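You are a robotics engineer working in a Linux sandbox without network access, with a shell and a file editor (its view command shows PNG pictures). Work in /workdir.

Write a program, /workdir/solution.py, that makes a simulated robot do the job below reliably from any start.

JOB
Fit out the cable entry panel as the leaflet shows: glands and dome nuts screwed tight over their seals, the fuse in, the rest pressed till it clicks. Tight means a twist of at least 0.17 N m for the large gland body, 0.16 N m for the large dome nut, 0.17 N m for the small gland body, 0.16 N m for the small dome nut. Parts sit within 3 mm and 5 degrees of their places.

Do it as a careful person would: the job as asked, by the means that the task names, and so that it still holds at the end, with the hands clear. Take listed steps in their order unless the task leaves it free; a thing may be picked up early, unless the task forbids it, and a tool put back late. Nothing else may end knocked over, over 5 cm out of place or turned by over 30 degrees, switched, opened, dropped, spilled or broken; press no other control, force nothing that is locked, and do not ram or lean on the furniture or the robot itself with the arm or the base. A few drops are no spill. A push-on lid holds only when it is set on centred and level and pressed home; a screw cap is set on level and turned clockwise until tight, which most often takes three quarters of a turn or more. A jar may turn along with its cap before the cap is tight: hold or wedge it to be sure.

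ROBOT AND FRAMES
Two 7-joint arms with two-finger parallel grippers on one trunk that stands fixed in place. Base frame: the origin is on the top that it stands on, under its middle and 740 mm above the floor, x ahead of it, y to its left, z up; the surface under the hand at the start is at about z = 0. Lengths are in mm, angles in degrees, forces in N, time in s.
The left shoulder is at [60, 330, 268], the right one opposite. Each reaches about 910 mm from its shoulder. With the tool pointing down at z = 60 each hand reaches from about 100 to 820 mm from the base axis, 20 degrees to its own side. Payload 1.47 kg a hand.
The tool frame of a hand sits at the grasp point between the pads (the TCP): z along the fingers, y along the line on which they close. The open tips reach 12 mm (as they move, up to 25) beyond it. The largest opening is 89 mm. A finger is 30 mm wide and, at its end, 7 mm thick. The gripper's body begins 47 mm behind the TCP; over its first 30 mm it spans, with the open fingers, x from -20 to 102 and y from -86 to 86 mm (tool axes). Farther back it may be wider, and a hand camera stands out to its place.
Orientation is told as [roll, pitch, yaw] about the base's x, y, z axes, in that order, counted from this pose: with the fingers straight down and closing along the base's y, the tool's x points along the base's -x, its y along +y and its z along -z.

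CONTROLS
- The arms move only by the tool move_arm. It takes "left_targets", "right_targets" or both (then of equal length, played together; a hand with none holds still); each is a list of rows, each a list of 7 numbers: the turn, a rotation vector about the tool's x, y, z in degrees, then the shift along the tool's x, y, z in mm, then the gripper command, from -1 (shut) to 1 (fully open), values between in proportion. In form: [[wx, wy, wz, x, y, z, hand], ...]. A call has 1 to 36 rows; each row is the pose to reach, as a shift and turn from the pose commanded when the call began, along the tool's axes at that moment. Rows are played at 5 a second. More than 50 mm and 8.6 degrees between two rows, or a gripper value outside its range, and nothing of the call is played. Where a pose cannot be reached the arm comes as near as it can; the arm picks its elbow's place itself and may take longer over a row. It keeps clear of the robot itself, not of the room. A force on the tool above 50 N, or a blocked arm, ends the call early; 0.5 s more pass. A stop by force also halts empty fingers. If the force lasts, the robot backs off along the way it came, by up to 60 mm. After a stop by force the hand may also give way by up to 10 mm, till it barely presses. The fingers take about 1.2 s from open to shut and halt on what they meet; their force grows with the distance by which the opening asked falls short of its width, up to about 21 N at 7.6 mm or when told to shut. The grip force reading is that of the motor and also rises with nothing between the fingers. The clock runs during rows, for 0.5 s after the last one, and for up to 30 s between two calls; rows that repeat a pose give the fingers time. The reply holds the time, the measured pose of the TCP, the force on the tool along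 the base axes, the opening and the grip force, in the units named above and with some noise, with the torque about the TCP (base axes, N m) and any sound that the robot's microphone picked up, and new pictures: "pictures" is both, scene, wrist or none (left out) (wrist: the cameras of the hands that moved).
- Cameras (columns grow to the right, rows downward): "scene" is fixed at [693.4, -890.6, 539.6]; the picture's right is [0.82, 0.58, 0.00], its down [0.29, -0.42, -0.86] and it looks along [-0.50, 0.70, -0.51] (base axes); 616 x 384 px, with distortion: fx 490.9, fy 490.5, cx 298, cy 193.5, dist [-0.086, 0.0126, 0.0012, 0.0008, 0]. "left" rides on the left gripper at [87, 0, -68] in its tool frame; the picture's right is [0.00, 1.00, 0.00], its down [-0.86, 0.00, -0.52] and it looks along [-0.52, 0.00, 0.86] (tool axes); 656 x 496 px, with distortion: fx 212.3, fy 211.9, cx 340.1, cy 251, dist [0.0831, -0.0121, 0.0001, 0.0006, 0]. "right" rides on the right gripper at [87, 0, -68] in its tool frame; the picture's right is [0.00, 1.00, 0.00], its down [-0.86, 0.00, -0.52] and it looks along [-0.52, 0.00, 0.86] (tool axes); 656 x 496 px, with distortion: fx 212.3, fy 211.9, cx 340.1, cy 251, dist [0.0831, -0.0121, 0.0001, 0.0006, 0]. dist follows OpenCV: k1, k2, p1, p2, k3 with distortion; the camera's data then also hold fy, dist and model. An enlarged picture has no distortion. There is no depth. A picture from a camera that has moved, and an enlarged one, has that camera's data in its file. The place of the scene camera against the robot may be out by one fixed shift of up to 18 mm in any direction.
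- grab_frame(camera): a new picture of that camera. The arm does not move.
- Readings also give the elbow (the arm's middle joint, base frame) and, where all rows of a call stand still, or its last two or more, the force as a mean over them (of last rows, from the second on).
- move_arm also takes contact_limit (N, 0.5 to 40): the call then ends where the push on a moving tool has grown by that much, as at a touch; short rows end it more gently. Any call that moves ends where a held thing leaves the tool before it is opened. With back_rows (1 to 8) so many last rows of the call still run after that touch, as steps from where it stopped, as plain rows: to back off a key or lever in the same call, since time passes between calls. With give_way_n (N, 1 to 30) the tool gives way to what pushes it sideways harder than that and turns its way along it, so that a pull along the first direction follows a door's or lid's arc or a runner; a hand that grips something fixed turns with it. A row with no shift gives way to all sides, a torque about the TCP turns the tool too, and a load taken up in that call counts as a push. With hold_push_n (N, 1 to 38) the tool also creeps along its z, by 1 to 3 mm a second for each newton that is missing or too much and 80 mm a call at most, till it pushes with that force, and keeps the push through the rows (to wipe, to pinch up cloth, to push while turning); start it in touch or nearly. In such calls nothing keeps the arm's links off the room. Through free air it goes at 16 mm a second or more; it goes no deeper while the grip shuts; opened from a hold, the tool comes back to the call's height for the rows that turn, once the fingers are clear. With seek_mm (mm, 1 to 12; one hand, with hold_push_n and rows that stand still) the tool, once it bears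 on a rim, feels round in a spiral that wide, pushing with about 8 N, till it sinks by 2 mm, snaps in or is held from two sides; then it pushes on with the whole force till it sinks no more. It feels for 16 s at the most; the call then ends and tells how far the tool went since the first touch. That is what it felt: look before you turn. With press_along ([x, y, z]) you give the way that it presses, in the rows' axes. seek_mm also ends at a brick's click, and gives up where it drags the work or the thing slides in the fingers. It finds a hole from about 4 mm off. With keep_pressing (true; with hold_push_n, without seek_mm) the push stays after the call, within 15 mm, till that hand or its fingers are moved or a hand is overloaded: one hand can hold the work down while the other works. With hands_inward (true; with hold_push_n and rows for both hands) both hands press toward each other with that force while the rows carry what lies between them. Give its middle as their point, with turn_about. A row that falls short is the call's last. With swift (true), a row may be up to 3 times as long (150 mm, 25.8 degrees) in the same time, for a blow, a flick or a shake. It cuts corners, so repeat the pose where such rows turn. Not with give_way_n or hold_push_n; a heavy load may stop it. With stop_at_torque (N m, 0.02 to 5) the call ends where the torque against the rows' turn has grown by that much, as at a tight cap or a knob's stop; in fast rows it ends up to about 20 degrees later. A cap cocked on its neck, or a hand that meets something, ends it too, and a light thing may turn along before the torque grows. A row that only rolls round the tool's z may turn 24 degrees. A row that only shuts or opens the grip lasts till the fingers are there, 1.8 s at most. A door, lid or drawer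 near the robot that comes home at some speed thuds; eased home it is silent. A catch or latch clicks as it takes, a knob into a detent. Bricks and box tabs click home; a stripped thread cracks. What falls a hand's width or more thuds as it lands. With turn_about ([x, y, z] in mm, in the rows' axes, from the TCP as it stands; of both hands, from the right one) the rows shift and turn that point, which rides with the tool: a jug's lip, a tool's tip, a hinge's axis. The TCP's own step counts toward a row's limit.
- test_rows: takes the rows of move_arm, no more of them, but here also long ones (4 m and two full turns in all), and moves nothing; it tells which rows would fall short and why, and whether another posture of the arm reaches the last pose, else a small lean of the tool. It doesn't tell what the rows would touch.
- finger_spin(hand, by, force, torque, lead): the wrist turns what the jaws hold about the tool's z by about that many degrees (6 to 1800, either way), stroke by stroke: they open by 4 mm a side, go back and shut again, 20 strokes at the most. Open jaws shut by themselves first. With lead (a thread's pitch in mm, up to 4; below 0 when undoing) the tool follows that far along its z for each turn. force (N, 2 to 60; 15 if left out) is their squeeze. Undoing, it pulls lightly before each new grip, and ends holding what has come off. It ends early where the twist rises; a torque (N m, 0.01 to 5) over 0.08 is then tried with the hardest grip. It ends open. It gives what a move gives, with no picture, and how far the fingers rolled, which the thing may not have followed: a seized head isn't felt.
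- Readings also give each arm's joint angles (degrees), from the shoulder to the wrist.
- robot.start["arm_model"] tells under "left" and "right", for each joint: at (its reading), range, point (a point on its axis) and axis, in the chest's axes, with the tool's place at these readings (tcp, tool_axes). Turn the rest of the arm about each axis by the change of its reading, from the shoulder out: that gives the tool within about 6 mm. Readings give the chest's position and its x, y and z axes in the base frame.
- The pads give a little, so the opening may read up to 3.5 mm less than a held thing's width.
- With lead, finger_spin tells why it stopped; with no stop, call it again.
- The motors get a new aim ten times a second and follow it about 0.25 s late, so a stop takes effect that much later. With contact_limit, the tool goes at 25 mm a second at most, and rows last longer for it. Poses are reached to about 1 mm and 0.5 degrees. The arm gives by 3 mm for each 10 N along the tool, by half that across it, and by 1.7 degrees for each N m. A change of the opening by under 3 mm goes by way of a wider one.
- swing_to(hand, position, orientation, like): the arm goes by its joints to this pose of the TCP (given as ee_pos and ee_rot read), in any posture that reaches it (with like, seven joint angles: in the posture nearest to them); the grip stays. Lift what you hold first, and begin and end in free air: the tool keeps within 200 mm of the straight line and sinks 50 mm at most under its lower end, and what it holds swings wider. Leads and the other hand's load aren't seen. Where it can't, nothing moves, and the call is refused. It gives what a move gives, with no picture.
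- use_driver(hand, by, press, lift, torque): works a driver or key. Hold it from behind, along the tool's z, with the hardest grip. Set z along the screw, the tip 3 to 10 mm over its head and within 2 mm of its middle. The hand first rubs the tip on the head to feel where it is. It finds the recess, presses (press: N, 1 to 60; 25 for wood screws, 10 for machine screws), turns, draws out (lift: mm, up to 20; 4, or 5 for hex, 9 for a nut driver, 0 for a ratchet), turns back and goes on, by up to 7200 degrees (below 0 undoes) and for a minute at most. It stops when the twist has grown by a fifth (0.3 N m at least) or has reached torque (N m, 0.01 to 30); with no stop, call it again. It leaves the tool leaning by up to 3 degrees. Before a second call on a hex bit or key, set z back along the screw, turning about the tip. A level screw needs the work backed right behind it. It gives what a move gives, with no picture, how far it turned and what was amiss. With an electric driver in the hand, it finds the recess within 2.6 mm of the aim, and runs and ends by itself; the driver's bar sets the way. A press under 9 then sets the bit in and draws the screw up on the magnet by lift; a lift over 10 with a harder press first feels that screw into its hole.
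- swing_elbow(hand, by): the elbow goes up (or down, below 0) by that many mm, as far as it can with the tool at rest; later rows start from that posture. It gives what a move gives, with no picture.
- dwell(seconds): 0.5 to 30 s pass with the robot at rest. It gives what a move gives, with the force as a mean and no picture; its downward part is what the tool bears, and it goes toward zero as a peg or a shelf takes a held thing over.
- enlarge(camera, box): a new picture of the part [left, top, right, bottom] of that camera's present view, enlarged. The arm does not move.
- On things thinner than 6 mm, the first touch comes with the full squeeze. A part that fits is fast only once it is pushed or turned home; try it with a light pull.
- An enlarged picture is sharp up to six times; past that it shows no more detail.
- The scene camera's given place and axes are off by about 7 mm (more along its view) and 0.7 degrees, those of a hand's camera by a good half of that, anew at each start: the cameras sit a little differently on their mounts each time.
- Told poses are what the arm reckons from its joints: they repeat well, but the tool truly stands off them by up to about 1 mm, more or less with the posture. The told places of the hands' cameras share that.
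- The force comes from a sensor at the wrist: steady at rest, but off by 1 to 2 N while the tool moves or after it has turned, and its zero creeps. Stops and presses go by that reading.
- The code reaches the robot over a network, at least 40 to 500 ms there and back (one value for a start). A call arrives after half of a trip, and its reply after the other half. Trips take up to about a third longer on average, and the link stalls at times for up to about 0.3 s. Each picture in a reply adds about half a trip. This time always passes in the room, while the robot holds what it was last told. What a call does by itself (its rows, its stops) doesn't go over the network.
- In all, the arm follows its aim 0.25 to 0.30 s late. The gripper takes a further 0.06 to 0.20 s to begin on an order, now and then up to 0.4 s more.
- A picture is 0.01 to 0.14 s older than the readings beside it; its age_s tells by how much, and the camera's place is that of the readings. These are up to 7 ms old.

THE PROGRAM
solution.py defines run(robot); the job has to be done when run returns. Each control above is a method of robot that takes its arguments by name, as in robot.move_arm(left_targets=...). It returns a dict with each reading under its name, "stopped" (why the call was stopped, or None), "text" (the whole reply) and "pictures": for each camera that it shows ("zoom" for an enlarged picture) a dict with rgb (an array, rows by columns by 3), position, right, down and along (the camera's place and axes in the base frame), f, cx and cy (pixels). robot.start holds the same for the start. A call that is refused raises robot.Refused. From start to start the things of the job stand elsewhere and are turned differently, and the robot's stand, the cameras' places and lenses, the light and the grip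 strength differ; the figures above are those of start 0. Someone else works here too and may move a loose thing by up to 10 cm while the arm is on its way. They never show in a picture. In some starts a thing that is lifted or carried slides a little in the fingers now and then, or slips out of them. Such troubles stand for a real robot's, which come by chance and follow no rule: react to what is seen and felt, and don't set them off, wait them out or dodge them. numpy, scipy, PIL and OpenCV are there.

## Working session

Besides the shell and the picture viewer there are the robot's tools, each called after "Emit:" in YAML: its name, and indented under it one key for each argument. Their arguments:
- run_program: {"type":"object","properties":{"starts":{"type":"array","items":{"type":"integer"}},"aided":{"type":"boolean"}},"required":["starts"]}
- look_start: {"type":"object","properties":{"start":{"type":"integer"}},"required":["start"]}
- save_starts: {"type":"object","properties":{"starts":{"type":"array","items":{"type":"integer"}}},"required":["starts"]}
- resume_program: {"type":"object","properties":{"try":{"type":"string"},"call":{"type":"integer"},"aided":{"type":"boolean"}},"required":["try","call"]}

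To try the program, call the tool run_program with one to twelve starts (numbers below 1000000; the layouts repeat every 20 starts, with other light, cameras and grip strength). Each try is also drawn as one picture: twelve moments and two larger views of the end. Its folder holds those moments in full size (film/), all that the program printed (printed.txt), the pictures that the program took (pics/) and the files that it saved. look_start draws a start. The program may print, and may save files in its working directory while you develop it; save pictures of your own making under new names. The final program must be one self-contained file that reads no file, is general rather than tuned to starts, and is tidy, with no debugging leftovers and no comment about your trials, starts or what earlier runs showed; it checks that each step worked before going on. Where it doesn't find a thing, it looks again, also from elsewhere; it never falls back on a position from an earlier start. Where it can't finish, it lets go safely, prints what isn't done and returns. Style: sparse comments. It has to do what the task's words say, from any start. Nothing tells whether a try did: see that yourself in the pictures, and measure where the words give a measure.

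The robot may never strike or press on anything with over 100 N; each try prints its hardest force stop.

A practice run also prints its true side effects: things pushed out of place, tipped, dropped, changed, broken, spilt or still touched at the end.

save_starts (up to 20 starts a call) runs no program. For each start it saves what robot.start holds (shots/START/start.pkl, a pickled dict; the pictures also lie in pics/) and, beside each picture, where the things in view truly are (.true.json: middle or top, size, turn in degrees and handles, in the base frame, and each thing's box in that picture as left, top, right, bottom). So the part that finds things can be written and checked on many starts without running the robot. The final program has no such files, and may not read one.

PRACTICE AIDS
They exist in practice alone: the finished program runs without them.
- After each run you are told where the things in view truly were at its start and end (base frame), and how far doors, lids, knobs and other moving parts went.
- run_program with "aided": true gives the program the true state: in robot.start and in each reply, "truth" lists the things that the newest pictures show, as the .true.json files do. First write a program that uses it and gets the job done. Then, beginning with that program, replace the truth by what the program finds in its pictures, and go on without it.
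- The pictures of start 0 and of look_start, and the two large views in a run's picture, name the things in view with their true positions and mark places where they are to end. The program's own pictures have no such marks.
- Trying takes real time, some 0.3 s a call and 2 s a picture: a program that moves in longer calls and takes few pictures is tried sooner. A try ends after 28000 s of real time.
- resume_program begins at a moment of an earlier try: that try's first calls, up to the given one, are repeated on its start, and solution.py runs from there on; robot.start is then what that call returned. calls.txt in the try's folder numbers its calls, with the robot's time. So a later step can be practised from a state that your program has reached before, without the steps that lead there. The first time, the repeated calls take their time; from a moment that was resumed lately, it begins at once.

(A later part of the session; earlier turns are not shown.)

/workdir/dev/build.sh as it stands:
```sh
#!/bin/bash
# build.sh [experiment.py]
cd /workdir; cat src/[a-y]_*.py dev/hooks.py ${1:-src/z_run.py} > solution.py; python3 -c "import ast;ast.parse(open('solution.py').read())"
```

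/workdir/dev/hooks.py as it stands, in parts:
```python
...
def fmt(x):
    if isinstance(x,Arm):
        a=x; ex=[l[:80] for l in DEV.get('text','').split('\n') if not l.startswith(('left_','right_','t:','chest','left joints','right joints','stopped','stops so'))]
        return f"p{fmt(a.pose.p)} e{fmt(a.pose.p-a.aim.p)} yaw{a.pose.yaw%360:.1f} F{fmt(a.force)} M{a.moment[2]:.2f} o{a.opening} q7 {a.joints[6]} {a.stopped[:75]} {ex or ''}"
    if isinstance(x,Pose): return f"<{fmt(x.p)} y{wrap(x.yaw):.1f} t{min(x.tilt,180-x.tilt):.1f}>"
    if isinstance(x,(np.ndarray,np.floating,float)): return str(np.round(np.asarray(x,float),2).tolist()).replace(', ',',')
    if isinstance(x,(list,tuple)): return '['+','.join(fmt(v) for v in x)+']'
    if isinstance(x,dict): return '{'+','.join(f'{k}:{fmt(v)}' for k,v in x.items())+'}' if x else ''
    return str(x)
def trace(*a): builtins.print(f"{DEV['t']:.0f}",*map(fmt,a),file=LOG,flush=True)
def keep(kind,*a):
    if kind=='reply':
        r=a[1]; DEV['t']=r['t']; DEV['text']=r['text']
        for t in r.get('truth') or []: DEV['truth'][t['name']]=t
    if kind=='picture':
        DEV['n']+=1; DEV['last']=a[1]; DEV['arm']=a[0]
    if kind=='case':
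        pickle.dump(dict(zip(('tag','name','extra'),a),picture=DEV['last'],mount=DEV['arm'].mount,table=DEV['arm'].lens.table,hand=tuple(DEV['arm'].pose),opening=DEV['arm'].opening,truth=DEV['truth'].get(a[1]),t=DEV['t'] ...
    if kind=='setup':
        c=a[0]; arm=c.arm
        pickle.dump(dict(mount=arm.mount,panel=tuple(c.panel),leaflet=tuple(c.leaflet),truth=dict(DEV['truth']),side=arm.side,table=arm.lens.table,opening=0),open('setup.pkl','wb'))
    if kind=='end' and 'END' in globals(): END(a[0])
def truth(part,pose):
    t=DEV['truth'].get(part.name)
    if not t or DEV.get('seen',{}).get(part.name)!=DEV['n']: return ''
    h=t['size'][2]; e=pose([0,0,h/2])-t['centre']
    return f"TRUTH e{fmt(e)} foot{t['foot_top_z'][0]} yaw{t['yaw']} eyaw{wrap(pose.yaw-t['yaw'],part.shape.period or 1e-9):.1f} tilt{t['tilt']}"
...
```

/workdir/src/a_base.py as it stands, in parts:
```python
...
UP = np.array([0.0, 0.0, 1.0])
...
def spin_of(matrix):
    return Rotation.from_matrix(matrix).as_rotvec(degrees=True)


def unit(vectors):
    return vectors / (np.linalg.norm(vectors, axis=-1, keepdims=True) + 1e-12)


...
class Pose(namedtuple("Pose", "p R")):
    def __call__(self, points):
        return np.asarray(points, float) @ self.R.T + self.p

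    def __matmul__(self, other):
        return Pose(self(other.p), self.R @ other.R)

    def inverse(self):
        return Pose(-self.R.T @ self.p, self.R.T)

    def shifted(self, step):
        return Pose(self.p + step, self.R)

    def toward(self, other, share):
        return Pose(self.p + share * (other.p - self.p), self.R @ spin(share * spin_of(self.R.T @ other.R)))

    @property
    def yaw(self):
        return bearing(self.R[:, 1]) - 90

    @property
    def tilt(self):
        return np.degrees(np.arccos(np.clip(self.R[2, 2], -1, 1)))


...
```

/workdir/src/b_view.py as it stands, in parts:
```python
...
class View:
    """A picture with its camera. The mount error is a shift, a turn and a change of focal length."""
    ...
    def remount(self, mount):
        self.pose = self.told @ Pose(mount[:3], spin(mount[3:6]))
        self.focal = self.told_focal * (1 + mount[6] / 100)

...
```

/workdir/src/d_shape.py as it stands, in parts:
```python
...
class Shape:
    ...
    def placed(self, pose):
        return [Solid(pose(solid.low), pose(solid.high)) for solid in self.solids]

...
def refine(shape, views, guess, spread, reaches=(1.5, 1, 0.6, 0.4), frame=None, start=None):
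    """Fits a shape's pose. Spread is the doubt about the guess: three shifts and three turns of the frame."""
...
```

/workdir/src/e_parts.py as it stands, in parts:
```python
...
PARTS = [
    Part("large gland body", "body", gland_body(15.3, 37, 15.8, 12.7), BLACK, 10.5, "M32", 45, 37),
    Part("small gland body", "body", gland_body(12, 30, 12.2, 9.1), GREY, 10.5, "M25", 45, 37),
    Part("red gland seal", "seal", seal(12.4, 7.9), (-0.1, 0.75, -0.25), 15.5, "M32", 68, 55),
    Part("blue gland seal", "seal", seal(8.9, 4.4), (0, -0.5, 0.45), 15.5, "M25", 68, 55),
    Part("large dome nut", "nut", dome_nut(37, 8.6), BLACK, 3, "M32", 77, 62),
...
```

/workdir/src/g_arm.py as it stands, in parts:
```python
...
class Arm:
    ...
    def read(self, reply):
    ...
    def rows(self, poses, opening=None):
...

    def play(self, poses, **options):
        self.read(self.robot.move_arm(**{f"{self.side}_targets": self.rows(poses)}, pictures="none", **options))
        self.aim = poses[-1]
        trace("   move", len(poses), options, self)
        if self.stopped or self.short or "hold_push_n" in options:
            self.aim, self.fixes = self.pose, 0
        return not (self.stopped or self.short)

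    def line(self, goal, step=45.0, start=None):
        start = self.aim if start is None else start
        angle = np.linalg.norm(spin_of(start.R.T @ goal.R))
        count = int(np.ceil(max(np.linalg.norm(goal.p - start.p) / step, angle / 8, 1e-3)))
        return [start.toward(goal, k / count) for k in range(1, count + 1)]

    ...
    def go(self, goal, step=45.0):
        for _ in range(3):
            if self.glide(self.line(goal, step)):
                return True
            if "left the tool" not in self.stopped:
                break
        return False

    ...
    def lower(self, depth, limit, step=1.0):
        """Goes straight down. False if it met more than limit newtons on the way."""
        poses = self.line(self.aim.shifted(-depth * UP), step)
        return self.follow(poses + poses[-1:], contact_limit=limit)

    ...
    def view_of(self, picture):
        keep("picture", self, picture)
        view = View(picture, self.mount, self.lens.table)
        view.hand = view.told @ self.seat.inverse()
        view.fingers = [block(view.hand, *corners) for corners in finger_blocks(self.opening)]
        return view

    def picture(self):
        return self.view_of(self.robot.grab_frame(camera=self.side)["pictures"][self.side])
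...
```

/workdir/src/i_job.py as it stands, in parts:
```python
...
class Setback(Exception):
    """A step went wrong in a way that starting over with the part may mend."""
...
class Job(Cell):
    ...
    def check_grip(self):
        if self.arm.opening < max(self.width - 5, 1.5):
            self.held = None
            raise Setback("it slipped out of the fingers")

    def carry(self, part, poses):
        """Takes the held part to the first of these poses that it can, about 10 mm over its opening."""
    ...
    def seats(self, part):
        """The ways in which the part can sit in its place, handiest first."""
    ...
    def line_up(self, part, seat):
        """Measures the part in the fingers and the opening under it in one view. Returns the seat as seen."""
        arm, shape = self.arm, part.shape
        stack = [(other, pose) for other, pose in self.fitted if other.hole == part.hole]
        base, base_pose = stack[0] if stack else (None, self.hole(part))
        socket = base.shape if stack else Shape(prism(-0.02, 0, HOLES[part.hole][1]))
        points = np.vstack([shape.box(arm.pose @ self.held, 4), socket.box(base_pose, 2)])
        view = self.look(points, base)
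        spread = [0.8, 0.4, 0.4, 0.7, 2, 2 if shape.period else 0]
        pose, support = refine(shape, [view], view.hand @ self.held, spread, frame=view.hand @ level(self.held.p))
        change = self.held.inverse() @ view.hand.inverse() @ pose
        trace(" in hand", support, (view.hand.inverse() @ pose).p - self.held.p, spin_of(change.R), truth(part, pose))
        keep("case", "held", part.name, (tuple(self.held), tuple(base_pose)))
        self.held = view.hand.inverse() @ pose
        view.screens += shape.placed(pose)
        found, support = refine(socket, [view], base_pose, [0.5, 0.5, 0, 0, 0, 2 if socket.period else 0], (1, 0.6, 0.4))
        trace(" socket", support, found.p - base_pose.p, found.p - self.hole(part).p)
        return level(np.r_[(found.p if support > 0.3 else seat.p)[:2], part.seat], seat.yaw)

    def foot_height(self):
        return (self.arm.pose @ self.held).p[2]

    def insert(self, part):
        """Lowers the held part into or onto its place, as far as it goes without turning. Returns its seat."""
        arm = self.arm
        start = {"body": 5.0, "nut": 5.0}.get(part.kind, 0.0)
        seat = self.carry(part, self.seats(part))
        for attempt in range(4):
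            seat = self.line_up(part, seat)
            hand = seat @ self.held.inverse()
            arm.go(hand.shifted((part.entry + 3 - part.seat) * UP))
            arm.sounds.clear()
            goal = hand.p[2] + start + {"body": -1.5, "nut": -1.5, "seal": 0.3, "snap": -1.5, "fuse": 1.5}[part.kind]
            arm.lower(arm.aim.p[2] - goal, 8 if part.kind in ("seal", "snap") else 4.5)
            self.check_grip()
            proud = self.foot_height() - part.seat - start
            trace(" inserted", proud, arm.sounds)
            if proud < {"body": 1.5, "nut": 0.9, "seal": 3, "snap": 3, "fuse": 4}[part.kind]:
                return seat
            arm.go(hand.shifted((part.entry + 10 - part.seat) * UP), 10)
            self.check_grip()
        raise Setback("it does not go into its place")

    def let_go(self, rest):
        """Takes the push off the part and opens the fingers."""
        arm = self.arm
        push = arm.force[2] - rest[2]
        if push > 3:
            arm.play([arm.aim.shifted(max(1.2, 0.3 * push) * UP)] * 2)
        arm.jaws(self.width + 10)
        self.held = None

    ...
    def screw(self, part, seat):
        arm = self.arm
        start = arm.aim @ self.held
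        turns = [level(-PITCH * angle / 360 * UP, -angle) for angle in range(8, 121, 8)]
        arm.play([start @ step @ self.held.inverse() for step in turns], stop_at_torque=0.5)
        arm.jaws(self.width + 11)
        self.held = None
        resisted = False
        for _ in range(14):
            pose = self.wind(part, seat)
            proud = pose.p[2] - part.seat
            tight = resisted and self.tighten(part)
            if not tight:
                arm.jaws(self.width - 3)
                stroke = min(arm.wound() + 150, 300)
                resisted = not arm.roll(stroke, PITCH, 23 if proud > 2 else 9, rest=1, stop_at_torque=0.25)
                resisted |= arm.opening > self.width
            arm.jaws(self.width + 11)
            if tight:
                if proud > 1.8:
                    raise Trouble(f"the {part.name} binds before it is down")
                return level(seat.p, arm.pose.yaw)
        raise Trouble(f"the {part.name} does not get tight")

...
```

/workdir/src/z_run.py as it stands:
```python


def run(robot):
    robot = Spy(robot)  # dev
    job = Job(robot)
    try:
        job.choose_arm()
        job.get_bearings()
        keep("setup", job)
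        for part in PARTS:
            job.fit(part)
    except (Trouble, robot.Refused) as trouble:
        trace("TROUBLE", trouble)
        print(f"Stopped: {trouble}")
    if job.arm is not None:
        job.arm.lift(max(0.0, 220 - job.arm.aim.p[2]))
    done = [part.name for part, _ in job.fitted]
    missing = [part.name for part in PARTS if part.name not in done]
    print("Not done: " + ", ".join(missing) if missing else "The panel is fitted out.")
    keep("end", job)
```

```bash
cd /workdir && awk '/===== large dome nut/{c++} c==1' runs/018_start3/log.txt | sed -n '24,110p' | grep -v "move 1  \|move 2  " | cut -c1-185 | head -48; grep -h "inspect" runs/018_start10/log.txt | cut -c1-150 | head -12;  awk '/===== small gland/{c++} c==1' runs/018_start10/log.txt | grep -B3 -A12 "stopped in.*t[ow]" | tail -34 | cut -c1-175
```

```text
455    move 16 {contact_limit:4.5} p[233.8,-140.6,94.7] e[-0.25,-0.54,2.32] yaw17.6 F[-3.6,-1.8,1.0] M0.00 o37.2 q7 -144.9 stopped in row 14 (right hand): the force on the tool changed 
455  inserted 0.83 []
458    move 15 {stop_at_torque:0.5} p[234.1,-140.5,94.2] e[1.41,0.48,-0.03] yaw257.4 F[4.7,-1.3,0.0] M0.06 o37.2 q7 -38.6  
462    move 7  p[232.8,-140.2,94.2] e[0.11,0.78,-0.03] yaw17.6 F[0.1,-0.2,-0.2] M-0.01 o48.0 q7 -144.8  
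462  inspect 0.71 <[232.98,-140.51,67.38] y-102.1 t0.0> proud 5.38 TRUTH e[-1.02,0.49,0.88] foot67.0 yaw-103.0 eyaw0.9 tilt0
468    move 15 {stop_at_torque:0.25} p[234.0,-140.4,92.8] e[-0.1,-0.89,-0.25] yaw77.2 F[2.3,-2.5,0.6] M0.05 o37.6 q7 118.6  
474    move 15  p[234.0,-139.3,93.2] e[-0.1,0.21,0.15] yaw17.7 F[0.4,0.0,-0.2] M-0.02 o48.0 q7 -145.0  
474  inspect 0.72 <[232.93,-140.39,66.21] y76.0 t0.0> proud 4.21 TRUTH e[-1.07,0.61,0.71] foot65.0 yaw-43.0 eyaw-1.0 tilt0
479    move 3  p[232.9,-140.7,93.0] e[-0.27,-0.91,-0.25] yaw12.7 F[2.4,-4.2,0.5] M0.01 o37.2 q7 -140.7  
480    move 3  p[232.8,-140.6,93.0] e[-0.37,-0.81,-0.24] yaw9.7 F[2.2,-4.0,0.3] M0.01 o37.2 q7 -137.9  
481    move 3  p[232.8,-140.6,92.9] e[-0.37,-0.81,-0.33] yaw6.4 F[1.6,-3.7,0.3] M0.02 o37.2 q7 -135.1  
483    move 3  p[232.8,-140.6,92.9] e[-0.37,-0.81,-0.31] yaw3.5 F[3.4,-3.8,0.0] M0.02 o37.2 q7 -132.5  
484    move 3  p[232.7,-140.5,93.0] e[-0.47,-0.71,-0.2] yaw0.7 F[3.0,-2.9,0.1] M0.01 o37.2 q7 -129.8  
486    move 3  p[232.8,-140.4,93.0] e[-0.37,-0.61,-0.19] yaw357.4 F[-0.7,-4.3,1.7] M0.00 o37.2 q7 -126.9  
487    move 3  p[232.9,-140.4,92.9] e[-0.27,-0.61,-0.28] yaw354.6 F[2.2,-4.2,0.7] M0.01 o37.2 q7 -124.8  
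488    move 3  p[232.8,-140.4,93.1] e[-0.37,-0.61,-0.06] yaw351.3 F[2.1,-3.9,0.5] M0.02 o37.2 q7 -121.7  
490    move 3  p[232.7,-140.4,93.2] e[-0.47,-0.61,0.05] yaw348.4 F[0.4,0.5,0.1] M0.03 o37.2 q7 -119.0  
492    move 3  p[232.8,-140.4,93.4] e[-0.37,-0.61,0.26] yaw345.3 F[0.5,0.6,0.0] M0.02 o37.2 q7 -116.4  
493    move 3  p[232.8,-140.3,93.5] e[-0.37,-0.51,0.37] yaw342.3 F[0.6,0.6,0.2] M0.03 o37.2 q7 -113.7  
494    move 3  p[232.8,-140.3,93.6] e[-0.37,-0.51,0.49] yaw339.3 F[0.6,0.5,0.1] M0.03 o37.2 q7 -111.0  
499    move 13 {stop_at_torque:0.25} p[233.7,-141.3,92.7] e[0.53,-1.51,0.68] yaw77.2 F[4.0,-3.7,0.4] M0.03 o37.6 q7 118.7  
505    move 15  p[232.9,-139.8,92.1] e[-0.27,-0.01,0.08] yaw17.6 F[-0.1,-0.5,0.1] M-0.01 o48.0 q7 -145.1  
505  inspect 0.72 <[232.99,-140.59,64.87] y77.8 t0.0> proud 2.87 TRUTH e[-1.01,0.41,0.37] foot64.0 yaw17.0 eyaw0.8 tilt0
510    move 3  p[233.3,-140.9,92.2] e[0.17,-0.91,0.18] yaw14.4 F[2.0,-3.6,0.7] M0.01 o37.2 q7 -142.0  
512    move 3  p[233.3,-140.8,92.2] e[0.17,-0.81,0.2] yaw11.4 F[2.4,-4.0,0.6] M0.00 o37.2 q7 -139.4  
513    move 3  p[233.3,-140.8,92.1] e[0.17,-0.81,0.11] yaw8.3 F[1.8,-3.5,0.7] M0.01 o37.2 q7 -136.7  
514    move 3  p[233.3,-140.8,92.1] e[0.17,-0.81,0.12] yaw5.5 F[1.8,-3.6,0.4] M0.01 o37.2 q7 -134.1  
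516    move 3  p[233.3,-140.7,92.1] e[0.17,-0.71,0.13] yaw2.1 F[2.6,-3.6,0.2] M0.01 o37.2 q7 -131.1  
517    move 3  p[233.3,-140.7,92.0] e[0.17,-0.71,0.05] yaw359.2 F[2.5,-3.6,0.4] M0.02 o37.2 q7 -128.6  
518    move 3  p[233.3,-140.7,92.0] e[0.17,-0.71,0.06] yaw356.2 F[1.6,-3.0,0.5] M0.01 o37.2 q7 -125.9  
520    move 3  p[233.3,-140.7,92.0] e[0.17,-0.71,0.07] yaw353.4 F[2.6,-4.2,0.7] M-0.03 o37.2 q7 -123.5  
521    move 3  p[233.3,-140.6,92.0] e[0.17,-0.61,0.08] yaw350.0 F[2.1,-3.3,0.7] M0.02 o37.2 q7 -120.4  
522    move 3  p[233.3,-140.6,91.9] e[0.17,-0.61,-0.0] yaw347.4 F[-0.1,-0.1,0.1] M0.01 o37.2 q7 -118.1  
524    move 3  p[233.3,-140.6,91.9] e[0.17,-0.61,0.01] yaw344.5 F[-0.1,0.0,0.2] M0.02 o37.2 q7 -115.6  
525    move 3  p[233.3,-140.5,91.9] e[0.17,-0.51,0.02] yaw341.4 F[0.2,0.2,-0.1] M0.01 o37.2 q7 -112.8  
529    move 13 {stop_at_torque:0.25} p[233.8,-141.3,90.8] e[0.67,-1.31,0.02] yaw77.4 F[1.5,-1.8,1.8] M0.01 o37.6 q7 118.6  
534    move 15  p[232.6,-139.9,91.3] e[-0.53,0.09,0.52] yaw17.5 F[0.1,-0.4,0.2] M0.00 o48.0 q7 -144.5  
534  inspect 0.7 <[233.0,-140.69,63.48] y77.9 t0.0> proud 1.48 TRUTH e[-1.0,0.31,0.98] foot63.0 yaw77.0 eyaw0.9 tilt0
539    move 3  p[233.1,-140.6,91.2] e[0.02,-0.56,0.44] yaw14.4 F[1.8,-3.2,0.6] M0.01 o37.2 q7 -141.6  
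541    move 3  p[233.1,-140.6,91.2] e[0.02,-0.56,0.45] yaw11.3 F[1.5,-3.1,0.6] M0.02 o37.2 q7 -139.0  
542    move 3  p[233.1,-140.6,91.2] e[0.02,-0.56,0.46] yaw8.2 F[0.0,-0.1,0.2] M0.01 o37.2 q7 -136.3  
543    move 3  p[233.1,-140.5,91.2] e[0.02,-0.46,0.48] yaw5.4 F[0.0,-0.1,0.2] M0.01 o37.2 q7 -133.9  
544    move 3  p[233.1,-140.5,91.2] e[0.02,-0.46,0.49] yaw2.4 F[-0.1,0.1,0.2] M0.01 o37.2 q7 -131.2  
546    move 3  p[233.1,-140.4,91.1] e[0.02,-0.36,0.4] yaw359.4 F[0.2,0.0,0.3] M0.02 o37.2 q7 -128.6  
547    move 3  p[233.1,-140.4,91.1] e[0.02,-0.36,0.41] yaw356.4 F[-0.1,0.0,0.3] M0.01 o37.2 q7 -125.9  
548    move 3  p[233.1,-140.4,91.1] e[0.02,-0.36,0.43] yaw353.5 F[0.0,0.3,0.1] M0.02 o37.2 q7 -123.4  
550    move 3  p[233.1,-140.3,91.1] e[0.02,-0.26,0.44] yaw350.5 F[0.1,0.4,0.1] M0.01 o37.2 q7 -120.7  
551    move 3  p[233.1,-140.3,91.1] e[0.02,-0.26,0.45] yaw347.4 F[-0.1,-0.1,0.7] M0.02 o37.2 q7 -118.0  
160  inspect 0.68 <[354.6,191.94,42.16] y143.8 t0.0> proud 5.16 TRUTH e[0.6,1.94,0.66] foot42.0 yaw24.0 eyaw-0.2 tilt0
172  inspect 0.63 <[354.23,191.93,41.0] y6.2 t0.0> proud 4.0 TRUTH e[0.23,1.93,0.5] foot41.0 yaw125.0 eyaw1.2 tilt0
201  inspect 0.76 <[354.64,191.88,39.64] y5.2 t0.0> proud 2.64 TRUTH e[0.64,1.88,0.14] foot40.0 yaw-175.0 eyaw0.2 tilt0
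230  inspect 0.76 <[354.64,191.85,38.64] y4.9 t0.0> proud 1.64 TRUTH e[0.64,1.85,0.14] foot38.0 yaw-116.0 eyaw0.9 tilt0
262  inspect 0.73 <[354.61,191.91,37.23] y26.2 t0.0> proud 0.23 TRUTH e[0.61,1.91,-0.27] foot37.0 yaw-34.0 eyaw0.2 tilt0
316  inspect 0.8 <[307.21,144.75,42.17] y173.4 t0.0> proud 5.17 TRUTH e[0.21,1.75,0.67] foot42.0 yaw113.0 eyaw0.4 tilt0
328  inspect 0.79 <[307.18,144.65,41.07] y-7.4 t0.0> proud 4.07 TRUTH e[0.18,1.65,0.57] foot41.0 yaw173.0 eyaw-0.4 tilt0
357  inspect 0.73 <[307.14,144.56,39.88] y-7.1 t0.0> proud 2.88 TRUTH e[0.14,1.56,0.38] foot39.0 yaw-128.0 eyaw0.9 tilt0
386  inspect 0.74 <[307.17,144.58,38.54] y-6.9 t0.0> proud 1.54 TRUTH e[0.17,1.58,0.04] foot38.0 yaw-67.0 eyaw0.1 tilt0
417  inspect 0.88 <[307.44,144.62,37.31] y59.2 t0.0> proud 0.31 TRUTH e[0.44,1.62,-0.19] foot37.0 yaw59.0 eyaw0.2 tilt0
732  in hand 0.66 [-0.39,0.22,0.26] [-0.23,0.46,0.0] TRUTH e[0.6,1.12,0.61] foot77.0 yaw104.0 eyaw0.0 tilt1
732  socket 0.69 [-0.19,-0.61,0.0] [-0.18,0.04,-8.0]
734    move 2  p[356.0,191.8,111.3] e[0.04,-0.11,-0.06] yaw154.8 F[-0.1,0.0,-0.6] M0.00 o24.4 q7 1.2  
736    move 17 {contact_limit:8} p[356.5,191.5,108.6] e[0.52,-0.35,12.94] yaw154.8 F[-0.1,0.0,0.6] M-0.01 o24.4 q7 1.2 stopped in row 7 (left hand): the force on the tool chan
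736  inserted 13.25 []
737    move 2  p[355.3,192.3,119.1] e[-0.66,0.39,0.74] yaw155.3 F[-0.2,0.1,-0.2] M-0.02 o24.4 q7 1.7  
737  in hand 0.7 [-0.35,0.08,0.23] [-0.12,0.39,0.0] TRUTH e[0.36,1.45,0.08] foot78.0 yaw104.0 eyaw-0.0 tilt0
737  socket 0.69 [-0.14,-0.6,0.0] [-0.13,0.06,-8.0]
738    move 2  p[356.5,191.7,111.2] e[0.41,-0.04,-0.4] yaw154.8 F[-0.2,0.1,0.1] M0.00 o24.4 q7 1.2  
740    move 17 {contact_limit:8} p[356.6,191.2,108.7] e[0.3,-0.52,12.8] yaw154.8 F[-0.5,0.1,0.5] M0.02 o24.4 q7 1.2 stopped in row 7 (left hand): the force on the tool changed
740  inserted 13.11 []
741    move 2  p[355.3,191.8,118.9] e[-0.79,0.06,0.3] yaw154.8 F[0.3,-0.1,-0.2] M-0.01 o24.4 q7 1.6  
741  in hand 0.68 [-0.08,-0.02,0.1] [-0.06,0.03,-0.0] TRUTH e[-0.16,1.91,0.1] foot78.0 yaw104.0 eyaw-0.0 tilt0
741  socket 0.68 [-0.01,-0.67,0.0] [0.01,-0.02,-8.0]
743    move 2  p[356.6,191.9,111.1] e[0.32,0.33,-0.59] yaw154.8 F[0.2,0.0,-0.2] M0.01 o24.4 q7 1.5  
745    move 17 {contact_limit:8} p[357.0,191.7,108.6] e[0.56,-0.03,12.61] yaw154.8 F[-0.4,0.1,0.7] M0.00 o24.4 q7 1.5 stopped in row 7 (left hand): the force on the tool chang
745  inserted 12.9 []
746    move 3  p[356.3,191.6,118.8] e[0.02,0.03,0.11] yaw154.8 F[-0.2,-0.2,-0.1] M0.00 o24.4 q7 1.5  
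746 SETBACK red gland seal it does not go into its place
746   way to [440.24,133.61,80.69] 149.96 at 118.8
751    move 21  p[439.7,133.9,79.9] e[-0.54,0.29,-0.79] yaw302.8 F[-0.4,0.1,-0.3] M-0.01 o23.9 q7 150.5  
756    move 22 {contact_limit:5} p[439.9,133.8,40.8] e[-0.07,0.05,2.51] yaw302.8 F[0.0,0.1,0.4] M0.00 o23.9 q7 151.9 stopped in row 22 (left hand): the force on the tool chang
757    move 1  p[439.8,133.7,40.7] e[-0.1,-0.1,-0.1] yaw302.8 F[0.4,0.2,-0.3] M0.00 o35.1 q7 151.9  
758    move 3  p[439.5,133.5,90.8] e[-0.4,-0.3,0.0] yaw302.8 F[0.2,0.3,-0.1] M-0.01 o35.1 q7 150.2  
761    move 7  p[440.3,133.5,340.1] e[0.8,0.0,0.1] yaw302.8 F[0.5,0.4,0.0] M-0.01 o35.1 q7 148.0  
762    move 1  p[440.3,133.5,340.0] e[0.4,0.0,-0.05] yaw302.8 F[0.2,0.2,-0.1] M0.00 o0.0 q7 148.0  
763    move 2  p[440.3,133.5,340.0] e[0.4,0.0,-0.05] yaw302.8 F[0.2,0.3,0.1] M0.01 o0.0 q7 148.0  
768    move 19  p[483.8,254.8,340.0] e[0.33,-0.53,0.0] yaw170.0 F[0.3,0.2,-0.2] M0.01 o0.0 q7 1.1  
769    move 2  p[483.8,254.8,340.0] e[0.25,-0.4,0.0] yaw170.1 F[0.4,0.3,0.1] M0.01 o0.0 q7 1.1  
772    move 9  p[306.5,-21.9,340.1] e[-0.14,0.34,0.1] yaw125.2 F[0.4,-0.1,0.0] M0.01 o0.0 q7 -2.2  
773    move 2  p[306.6,-21.7,340.1] e[-0.01,0.48,0.08] yaw124.7 F[0.6,0.1,0.3] M0.00 o0.0 q7 -2.7  
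775    move 8  p[59.4,-99.8,339.4] e[-0.6,0.2,-0.6] yaw90.2 F[0.5,0.0,-0.3] M0.01 o0.0 q7 -5.0  
776    move 2  p[59.7,-99.7,339.4] e[-0.2,0.27,-0.6] yaw90.2 F[0.6,0.2,-0.1] M0.00 o0.0 q7 -5.0  
782    move 22  p[412.4,576.5,339.8] e[0.16,-0.14,-0.2] yaw214.9 F[0.4,0.1,0.6] M0.02 o0.0 q7 3.9  
```

```bash
cd /workdir && cat > dev/ed.py <<'E'
def sub(f,a,b):
    f='/workdir/src/'+f if '/' not in f else f
    s=open(f).read(); assert s.count(a)==1,(f,s.count(a),a); open(f,'w').write(s.replace(a,b))
def between(f,a,b,new):
    f='/workdir/src/'+f if '/' not in f else f
    s=open(f).read(); assert s.count(a)==1,(f,s.count(a),a); i=s.index(a); j=s.index(b,i+1) if b else len(s); open(f,'w').write(s[:i]+new+s[j:])
E
cd dev; python3 - <<'E'
from ed import *
sub('g_arm.py','''        view = View(picture, self.mount, self.lens.table)
        view.hand = view.told @ self.seat.inverse()
''','''        view = View(picture, self.mount, self.lens.table)
        # The camera's place is taken from the hand's, so that what is seen and what is moved share one frame.
        view.hand = Pose(self.pose.p, view.told.R @ self.seat.R.T)
        view.told = view.hand @ self.seat
        view.remount(self.mount)
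''')
sub('g_arm.py','''        keep("picture", self, picture)
        view = View''','''        view = View''')
sub('g_arm.py','''        return view

''','''        keep("picture", self, picture, view)
        return view

''')
between('g_arm.py','    def play(','    def line(','''    def play(self, poses, **options):
        self.read(self.robot.move_arm(**{f"{self.side}_targets": self.rows(poses)}, pictures="none", **options))
        path, self.aim = [self.aim] + poses, poses[-1]
        trace("   move", len(poses), options, self)
        if self.short or "hold_push_n" in options:
            self.aim, self.fixes = self.pose, 0
        elif self.stopped:
            path = [a.toward(b, share) for a, b in zip(path, path[1:]) for share in np.linspace(0, 1, 12)]
            self.aim, self.fixes = min(path, key=self.pose.apart), min(self.fixes, 1)
        return not (self.stopped or self.short)

''')
sub('a_base.py','''    @property
    def yaw(''','''    def apart(self, other):
        return np.linalg.norm(np.r_[other.p - self.p, spin_of(self.R.T @ other.R)])

    @property
    def yaw(''')
sub('i_job.py','resisted |= arm.opening > self.width','resisted |= arm.opening > self.width + 1.5')
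between('i_job.py','        spread = [0.8, 0.4, 0.4','        view.screens += shape.placed(pose)','''        guess = view.hand @ self.held
        middle = guess([0, 0, shape.height / 2])
        ray = unit(middle - view.pose.p)
        frame = Pose(middle, np.c_[np.cross(view.hand.R[:, 1], ray), view.hand.R[:, 1], ray])
        pose, support = refine(shape, [view], guess, [1, 0.6, 0, 0.7, 1.5, 0.7], frame=frame)
        trace(" in hand", support, view.hand.R.T @ (pose.p - guess.p), spin_of(view.hand.R.T @ pose.R @ guess.R.T @ view.hand.R), truth(part, pose))
        keep("case", "held", part.name, (tuple(self.held), tuple(base_pose)))
        self.held = view.hand.inverse() @ pose
''')
between('i_job.py','    def insert(','    def let_go(','''    def insert(self, part):
        """Lowers the held part into or onto its place, as far as it goes without turning. Returns its seat."""
        arm = self.arm
        stop, slack = {"body": (5, 1.5), "nut": (5, 0.8), "seal": (1, 2), "snap": (0, 2.5), "fuse": (3, 3)}[part.kind]
        seat = self.carry(part, self.seats(part))
        for attempt in range(4):
            seat = self.line_up(part, seat)
            hand = seat @ self.held.inverse()
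            arm.go(hand.shifted((part.entry + 3 - part.seat) * UP))
            arm.sounds.clear()
            arm.lower(arm.aim.p[2] - hand.p[2] - stop + 1.5, 8 if part.kind in ("seal", "snap") else 4.5)
            trace(" inserted", self.foot_height() - part.seat - stop, arm.sounds)
            if self.foot_height() > part.seat + stop + slack and part.kind != "fuse":
                arm.play([arm.aim] * 2, hold_push_n=8, seek_mm=2 + attempt)
                trace(" sought", self.foot_height() - part.seat - stop, arm.sounds, (arm.pose @ self.held).p - seat.p)
            self.check_grip()
            if self.foot_height() < part.seat + stop + slack:
                return seat
            arm.go(hand.shifted((part.entry + 10 - part.seat) * UP), 10)
            self.check_grip()
        raise Setback("it does not go into its place")

''')
sub('z_run.py','for part in PARTS:\n            job.fit','for part in chosen(robot):\n            job.fit')
sub('/workdir/dev/hooks.py',"DEV['n']+=1; DEV['last']=a[1]; DEV['arm']=a[0]","DEV['n']+=1; DEV['last']=dict(a[1],position=a[2].told.p); DEV['arm']=a[0]; DEV['view']=a[2]")
sub('/workdir/dev/hooks.py',"hand=tuple(DEV['arm'].pose)","hand=tuple(DEV['view'].hand)")
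sub('/workdir/dev/hooks.py',"ex=[l[:80]","ex=[l[:130]")
sub('/workdir/dev/hooks.py',"{a.stopped[:75]}","{a.stopped[:18]+a.stopped[28:90]}")
open('/workdir/dev/hooks.py','a').write('''exec(open('/workdir/dev/mode.py').read()) if False else None
''') if 0 else None
E
cat > mode.py <<'E'
def chosen(robot):
    k=int(round(abs(robot.start['left_ee_pos'][2])*10))%4
    trace('MODE',k)
    return [[PARTS[i] for i in (0,2,4)],[PARTS[i] for i in (1,3,5)],PARTS[6:],PARTS[6:]][k]
E
sed -i 's#dev/hooks.py \${1#dev/hooks.py dev/mode.py ${1#' build.sh; ./build.sh
```

```text
(no output)
```

Emit:
run_program:
  starts: [10,2,3,5,6,8,12,13]
  aided: true

```text
start 10: the program ran to its end; ended at 345 s after 269 calls; force stops 0; side effects: none; picture: runs/019_start10/film.png
truly, at the start (base frame, mm): red gland seal middle [442.0, 122.0, 11.0], turned -152.0 degrees; blue gland seal middle [474.0, 359.0, 11.0], turned -150.0 degrees; fuse middle [268.0, -44.0, 20.0], turned -156.0 degrees; large gland body middle [293.0, 322.0, 16.0], turned -117.0 degrees; large dome nut middle [473.0, 199.0, 11.0], turned -79.0 degrees; small gland body middle [461.0, 302.0, 16.0], turned -128.0 degrees; small dome nut middle [575.0, 349.0, 11.0], turned -87.0 degrees; mains inlet middle [141.0, 28.0, 14.0], turned -74.0 degrees; green indicator middle [231.0, -60.0, 22.0], turned -156.0 degrees; white grommet middle [182.0, -159.0, 9.0], turned -104.0 degrees; fuse holder middle [304.0, -28.0, 20.0], turned -156.0 degrees; fuse cap middle [170.0, -80.0, 7.0], turned -158.0 degrees; leaflet middle [561.0, -20.0, 133.0], turned -126.0 degrees; parts block middle [268.0, -44.0, 8.0], turned -156.0 degrees
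truly, at the end (base frame, mm): red gland seal middle [442.0, 122.0, 11.0], turned -152.0 degrees; blue gland seal middle [474.0, 359.0, 11.0], turned -150.0 degrees; fuse middle [271.0, -48.0, 32.0], turned -35.0 degrees; large gland body middle [293.0, 322.0, 16.0], turned -117.0 degrees; large dome nut middle [473.0, 199.0, 11.0], turned -79.0 degrees; small gland body middle [461.0, 302.0, 16.0], turned -128.0 degrees; small dome nut middle [575.0, 349.0, 11.0], turned -87.0 degrees; mains inlet middle [246.0, 48.0, 43.0], turned -135.0 degrees; green indicator middle [284.0, 86.0, 43.0], turned -143.0 degrees; white grommet middle [209.0, 85.0, 47.0], turned -153.0 degrees; fuse holder middle [249.0, 122.0, 41.0], turned -160.0 degrees; fuse cap middle [170.0, -80.0, 7.0], turned -158.0 degrees
fuse: it does not go into its place; trying again
Stopped: the fuse was not found standing on the table
Not done: large gland body, small gland body, red gland seal, blue gland seal, large dome nut, small dome nut, fuse, fuse cap

start 2: the program ran to its end; ended at 154 s after 109 calls; force stops 0; side effects: none; picture: runs/019_start2/film.png
truly, at the start (base frame, mm): red gland seal middle [156.0, 31.0, 11.0], turned -75.0 degrees; blue gland seal middle [112.0, 103.0, 11.0], turned -58.0 degrees; fuse middle [507.0, -163.0, 20.0], turned -62.0 degrees; large gland body middle [140.0, -93.0, 16.0], turned -73.0 degrees; large dome nut middle [320.0, 87.0, 11.0], turned 7.0 degrees; small gland body middle [79.0, -54.0, 16.0], turned -43.0 degrees; small dome nut middle [84.0, 47.0, 11.0], turned -1.0 degrees; mains inlet middle [477.0, -320.0, 14.0], turned -10.0 degrees; green indicator middle [526.0, -198.0, 22.0], turned -62.0 degrees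; white grommet middle [404.0, -364.0, 9.0], turned -63.0 degrees; fuse holder middle [488.0, -127.0, 20.0], turned -62.0 degrees; fuse cap middle [468.0, -402.0, 7.0], turned -80.0 degrees; leaflet middle [521.0, 99.0, 133.0], turned -47.0 degrees; parts block middle [507.0, -163.0, 8.0], turned -62.0 degrees
truly, at the end (base frame, mm): red gland seal middle [156.0, 31.0, 11.0], turned -75.0 degrees; blue gland seal middle [112.0, 103.0, 11.0], turned -58.0 degrees; fuse middle [507.0, -163.0, 20.0], turned -62.0 degrees; large gland body middle [140.0, -93.0, 16.0], turned -73.0 degrees; large dome nut middle [320.0, 87.0, 11.0], turned 7.0 degrees; small gland body middle [79.0, -54.0, 16.0], turned -43.0 degrees; small dome nut middle [84.0, 47.0, 11.0], turned -1.0 degrees; mains inlet middle [412.0, -214.0, 43.0], turned -45.0 degrees; green indicator middle [373.0, -175.0, 43.0], turned -50.0 degrees; white grommet middle [404.0, -364.0, 9.0], turned -63.0 degrees; fuse holder middle [488.0, -127.0, 20.0], turned -62.0 degrees; fuse cap middle [468.0, -402.0, 7.0], turned -80.0 degrees; parts block middle [507.0, -163.0, 8.0], turned -62.0 degrees; leaflet middle [521.0, 99.0, 133.0], turned -47.0 degrees
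Stopped: the mains inlet does not go home
Not done: large gland body, small gland body, red gland seal, blue gland seal, large dome nut, small dome nut, mains inlet, fuse holder, white grommet, fuse, fuse cap

start 3: the program ran to its end; ended at 187 s after 152 calls; force stops 0; side effects: none; picture: runs/019_start3/film.png
truly, at the start (base frame, mm): red gland seal middle [159.0, 1.0, 11.0], turned -26.0 degrees; blue gland seal middle [184.0, 57.0, 11.0], turned -58.0 degrees; fuse middle [579.0, -336.0, 20.0], turned -33.0 degrees; large gland body middle [95.0, -70.0, 16.0], turned -24.0 degrees; large dome nut middle [231.0, -9.0, 11.0], turned -48.0 degrees; small gland body middle [30.0, -124.0, 16.0], turned -14.0 degrees; small dome nut middle [274.0, 93.0, 11.0], turned 12.0 degrees; mains inlet middle [340.0, -431.0, 14.0], turned -44.0 degrees; green indicator middle [613.0, -358.0, 22.0], turned -33.0 degrees; white grommet middle [530.0, -380.0, 9.0], turned -60.0 degrees; fuse holder middle [546.0, -314.0, 20.0], turned -33.0 degrees; fuse cap middle [435.0, -356.0, 7.0], turned -23.0 degrees; leaflet middle [505.0, -44.0, 133.0], turned -42.0 degrees; parts block middle [579.0, -336.0, 8.0], turned -33.0 degrees
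truly, at the end (base frame, mm): red gland seal middle [159.0, 1.0, 11.0], turned -26.0 degrees; blue gland seal middle [184.0, 57.0, 11.0], turned -58.0 degrees; fuse middle [579.0, -336.0, 20.0], turned -33.0 degrees; large gland body middle [95.0, -70.0, 16.0], turned -24.0 degrees; large dome nut middle [231.0, -9.0, 11.0], turned -48.0 degrees; small gland body middle [30.0, -124.0, 16.0], turned -14.0 degrees; small dome nut middle [274.0, 93.0, 11.0], turned 12.0 degrees; mains inlet middle [376.0, -249.0, 43.0], turned -45.0 degrees; green indicator middle [338.0, -211.0, 43.0], turned -9.0 degrees; white grommet middle [530.0, -380.0, 9.0], turned -60.0 degrees; fuse holder middle [546.0, -314.0, 20.0], turned -33.0 degrees; fuse cap middle [435.0, -356.0, 7.0], turned -23.0 degrees
Stopped: the fuse holder was not found standing on the table
Not done: large gland body, small gland body, red gland seal, blue gland seal, large dome nut, small dome nut, fuse holder, white grommet, fuse, fuse cap

start 5: the program ran to its end; ended at 100 s after 64 calls; force stops 0; side effects: none; picture: runs/019_start5/film.png
truly, at the start (base frame, mm): red gland seal middle [459.0, 378.0, 11.0], turned -120.0 degrees; blue gland seal middle [567.0, 365.0, 11.0], turned -111.0 degrees; large gland body middle [375.0, 466.0, 16.0], turned -118.0 degrees; large dome nut middle [436.0, 223.0, 11.0], turned -95.0 degrees; small gland body middle [447.0, 515.0, 16.0], turned -104.0 degrees; small dome nut middle [596.0, 292.0, 11.0], turned -128.0 degrees; mains inlet middle [150.0, 170.0, 14.0], turned -129.0 degrees; green indicator middle [149.0, -108.0, 22.0], turned -162.0 degrees; white grommet middle [110.0, -6.0, 9.0], turned -118.0 degrees; fuse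 holder middle [225.0, -83.0, 20.0], turned -162.0 degrees; leaflet middle [548.0, 17.0, 133.0], turned -144.0 degrees; parts block middle [187.0, -96.0, 8.0], turned -162.0 degrees
truly, at the end (base frame, mm): red gland seal middle [459.0, 378.0, 11.0], turned -120.0 degrees; blue gland seal middle [567.0, 365.0, 11.0], turned -111.0 degrees; large gland body middle [375.0, 466.0, 16.0], turned -118.0 degrees; large dome nut middle [436.0, 223.0, 11.0], turned -95.0 degrees; small gland body middle [447.0, 515.0, 16.0], turned -104.0 degrees; small dome nut middle [596.0, 292.0, 11.0], turned -128.0 degrees; mains inlet middle [150.0, 170.0, 14.0], turned -129.0 degrees; green indicator middle [284.0, 157.0, 43.0], turned -128.0 degrees; white grommet middle [110.0, -6.0, 9.0], turned -118.0 degrees; fuse holder middle [225.0, -83.0, 20.0], turned -162.0 degrees; parts block middle [187.0, -96.0, 8.0], turned -162.0 degrees
Stopped: the mains inlet is out of reach
Not done: large gland body, small gland body, red gland seal, blue gland seal, large dome nut, small dome nut, mains inlet, fuse holder, white grommet, fuse, fuse cap

start 6: the program ran to its end; ended at 262 s after 266 calls; force stops 0; side effects: none; picture: runs/019_start6/film.png
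truly, at the start (base frame, mm): red gland seal middle [175.0, 38.0, 11.0], turned -77.0 degrees; blue gland seal middle [54.0, -48.0, 11.0], turned -14.0 degrees; fuse middle [601.0, -195.0, 20.0], turned -74.0 degrees; large gland body middle [53.0, -131.0, 16.0], turned -31.0 degrees; large dome nut middle [249.0, -17.0, 11.0], turned 5.0 degrees; small gland body middle [121.0, -57.0, 16.0], turned -37.0 degrees; small dome nut middle [120.0, 106.0, 11.0], turned -2.0 degrees; mains inlet middle [446.0, -345.0, 14.0], turned -42.0 degrees; green indicator middle [612.0, -234.0, 22.0], turned -74.0 degrees; white grommet middle [530.0, -364.0, 9.0], turned -28.0 degrees; fuse holder middle [590.0, -157.0, 20.0], turned -74.0 degrees; fuse cap middle [455.0, -239.0, 7.0], turned -18.0 degrees; parts block middle [601.0, -195.0, 8.0], turned -74.0 degrees; leaflet middle [421.0, 75.0, 133.0], turned -32.0 degrees
truly, at the end (base frame, mm): red gland seal middle [175.0, 38.0, 11.0], turned -77.0 degrees; blue gland seal middle [54.0, -48.0, 11.0], turned -14.0 degrees; fuse middle [303.0, -246.0, 50.0], turned -70.0 degrees; large gland body middle [53.0, -131.0, 16.0], turned -31.0 degrees; large dome nut middle [249.0, -17.0, 11.0], turned 5.0 degrees; small gland body middle [121.0, -57.0, 16.0], turned -37.0 degrees; small dome nut middle [120.0, 106.0, 11.0], turned -2.0 degrees; mains inlet middle [376.0, -249.0, 43.0], turned -45.0 degrees; green indicator middle [338.0, -211.0, 43.0], turned -66.0 degrees; white grommet middle [339.0, -286.0, 47.0], turned -94.0 degrees; fuse holder middle [303.0, -246.0, 41.0], turned -70.0 degrees; fuse cap middle [303.0, -246.0, 63.0], turned -13.0 degrees; leaflet middle [421.0, 75.0, 133.0], turned -32.0 degrees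; parts block middle [599.0, -196.0, 8.0], turned -74.0 degrees
Not done: large gland body, small gland body, red gland seal, blue gland seal, large dome nut, small dome nut

start 8: the program ran to its end; ended at 369 s after 211 calls; force stops 0; side effects: none; picture: runs/019_start8/film.png
truly, at the start (base frame, mm): red gland seal middle [94.0, -12.0, 11.0], turned -25.0 degrees; blue gland seal middle [190.0, 127.0, 11.0], turned -23.0 degrees; fuse middle [465.0, -203.0, 20.0], turned -61.0 degrees; large gland body middle [301.0, -59.0, 16.0], turned -12.0 degrees; large dome nut middle [336.0, 14.0, 11.0], turned 0.0 degrees; small gland body middle [66.0, -186.0, 16.0], turned -38.0 degrees; small dome nut middle [275.0, 48.0, 11.0], turned -29.0 degrees; mains inlet middle [347.0, -415.0, 14.0], turned -31.0 degrees; green indicator middle [485.0, -238.0, 22.0], turned -61.0 degrees; white grommet middle [527.0, -279.0, 9.0], turned -65.0 degrees; fuse holder middle [446.0, -168.0, 20.0], turned -61.0 degrees; fuse cap middle [444.0, -331.0, 7.0], turned -40.0 degrees; leaflet middle [537.0, 31.0, 133.0], turned -49.0 degrees; parts block middle [465.0, -203.0, 8.0], turned -61.0 degrees
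truly, at the end (base frame, mm): red gland seal middle [234.0, -141.0, 66.0], turned -67.0 degrees; blue gland seal middle [190.0, 127.0, 11.0], turned -23.0 degrees; fuse middle [465.0, -203.0, 20.0], turned -61.0 degrees; large gland body middle [234.0, -141.0, 53.0], turned -72.0 degrees; large dome nut middle [234.0, -141.0, 72.0], turned 54.0 degrees; small gland body middle [66.0, -186.0, 16.0], turned -38.0 degrees; small dome nut middle [275.0, 48.0, 11.0], turned -29.0 degrees; mains inlet middle [347.0, -415.0, 14.0], turned -31.0 degrees; green indicator middle [485.0, -238.0, 22.0], turned -61.0 degrees; white grommet middle [527.0, -279.0, 9.0], turned -65.0 degrees; fuse holder middle [446.0, -168.0, 20.0], turned -61.0 degrees; fuse cap middle [444.0, -331.0, 7.0], turned -40.0 degrees; parts block middle [465.0, -203.0, 8.0], turned -61.0 degrees; leaflet middle [537.0, 31.0, 133.0], turned -49.0 degrees
large gland body: it is no longer where it was seen; trying again
Not done: small gland body, blue gland seal, small dome nut, green indicator, mains inlet, fuse holder, white grommet, fuse, fuse cap

start 12: the program ran to its end; ended at 411 s after 383 calls; force stops 0; side effects: none; picture: runs/019_start12/film.png
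truly, at the start (base frame, mm): red gland seal middle [166.0, 76.0, 11.0], turned -31.0 degrees; blue gland seal middle [112.0, 88.0, 11.0], turned -70.0 degrees; fuse middle [534.0, -232.0, 20.0], turned -44.0 degrees; large gland body middle [113.0, -120.0, 16.0], turned -50.0 degrees; large dome nut middle [300.0, 26.0, 11.0], turned -52.0 degrees; small gland body middle [129.0, 17.0, 16.0], turned -7.0 degrees; small dome nut middle [202.0, 165.0, 11.0], turned -40.0 degrees; mains inlet middle [457.0, -330.0, 14.0], turned -24.0 degrees; green indicator middle [563.0, -260.0, 22.0], turned -44.0 degrees; white grommet middle [389.0, -303.0, 9.0], turned -23.0 degrees; fuse holder middle [506.0, -204.0, 20.0], turned -44.0 degrees; fuse cap middle [521.0, -291.0, 7.0], turned -58.0 degrees; parts block middle [534.0, -232.0, 8.0], turned -44.0 degrees; leaflet middle [525.0, 57.0, 133.0], turned -56.0 degrees
truly, at the end (base frame, mm): red gland seal middle [166.0, 76.0, 11.0], turned -31.0 degrees; blue gland seal middle [112.0, 88.0, 11.0], turned -70.0 degrees; fuse middle [303.0, -175.0, 50.0], turned -27.0 degrees; large gland body middle [113.0, -120.0, 16.0], turned -50.0 degrees; large dome nut middle [300.0, 26.0, 11.0], turned -52.0 degrees; small gland body middle [129.0, 17.0, 16.0], turned -7.0 degrees; small dome nut middle [202.0, 165.0, 11.0], turned -40.0 degrees; mains inlet middle [376.0, -178.0, 43.0], turned -45.0 degrees; green indicator middle [338.0, -140.0, 43.0], turned -25.0 degrees; white grommet middle [339.0, -215.0, 47.0], turned -61.0 degrees; fuse holder middle [303.0, -175.0, 41.0], turned -27.0 degrees; fuse cap middle [521.0, -291.0, 7.0], turned -58.0 degrees
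fuse: it is not in its place; trying again
fuse: it is no longer where it was seen; trying again
fuse: it is no longer where it was seen; trying again
Stopped: the fuse was not found standing on the table
Not done: large gland body, small gland body, red gland seal, blue gland seal, large dome nut, small dome nut, fuse, fuse cap

start 13: the program ran to its end; ended at 323 s after 173 calls; force stops 0; side effects: none; picture: runs/019_start13/film.png
truly, at the start (base frame, mm): red gland seal middle [269.0, -71.0, 11.0], turned -24.0 degrees; blue gland seal middle [181.0, 100.0, 11.0], turned -77.0 degrees; fuse middle [580.0, -258.0, 20.0], turned -20.0 degrees; large gland body middle [95.0, -197.0, 16.0], turned -9.0 degrees; large dome nut middle [312.0, -32.0, 11.0], turned -31.0 degrees; small gland body middle [58.0, -61.0, 16.0], turned -60.0 degrees; small dome nut middle [208.0, 154.0, 11.0], turned -47.0 degrees; mains inlet middle [293.0, -385.0, 14.0], turned -29.0 degrees; green indicator middle [618.0, -271.0, 22.0], turned -20.0 degrees; white grommet middle [570.0, -401.0, 9.0], turned -66.0 degrees; fuse holder middle [542.0, -244.0, 20.0], turned -20.0 degrees; fuse cap middle [472.0, -182.0, 7.0], turned -81.0 degrees; leaflet middle [464.0, 46.0, 133.0], turned -46.0 degrees; parts block middle [580.0, -258.0, 8.0], turned -20.0 degrees
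truly, at the end (base frame, mm): red gland seal middle [269.0, -71.0, 11.0], turned -24.0 degrees; blue gland seal middle [282.0, -188.0, 66.0], turned -120.0 degrees; fuse middle [580.0, -258.0, 20.0], turned -20.0 degrees; large gland body middle [95.0, -197.0, 16.0], turned -9.0 degrees; large dome nut middle [312.0, -32.0, 11.0], turned -31.0 degrees; small gland body middle [281.0, -188.0, 53.0], turned -12.0 degrees; small dome nut middle [281.0, -188.0, 72.0], turned 86.0 degrees; mains inlet middle [293.0, -385.0, 14.0], turned -29.0 degrees; green indicator middle [618.0, -271.0, 22.0], turned -20.0 degrees; white grommet middle [570.0, -401.0, 9.0], turned -66.0 degrees; fuse holder middle [542.0, -244.0, 20.0], turned -20.0 degrees; fuse cap middle [472.0, -182.0, 7.0], turned -81.0 degrees; leaflet middle [464.0, 46.0, 133.0], turned -46.0 degrees; parts block middle [580.0, -258.0, 8.0], turned -20.0 degrees
Not done: large gland body, red gland seal, large dome nut, green indicator, mains inlet, fuse holder, white grommet, fuse, fuse cap
```

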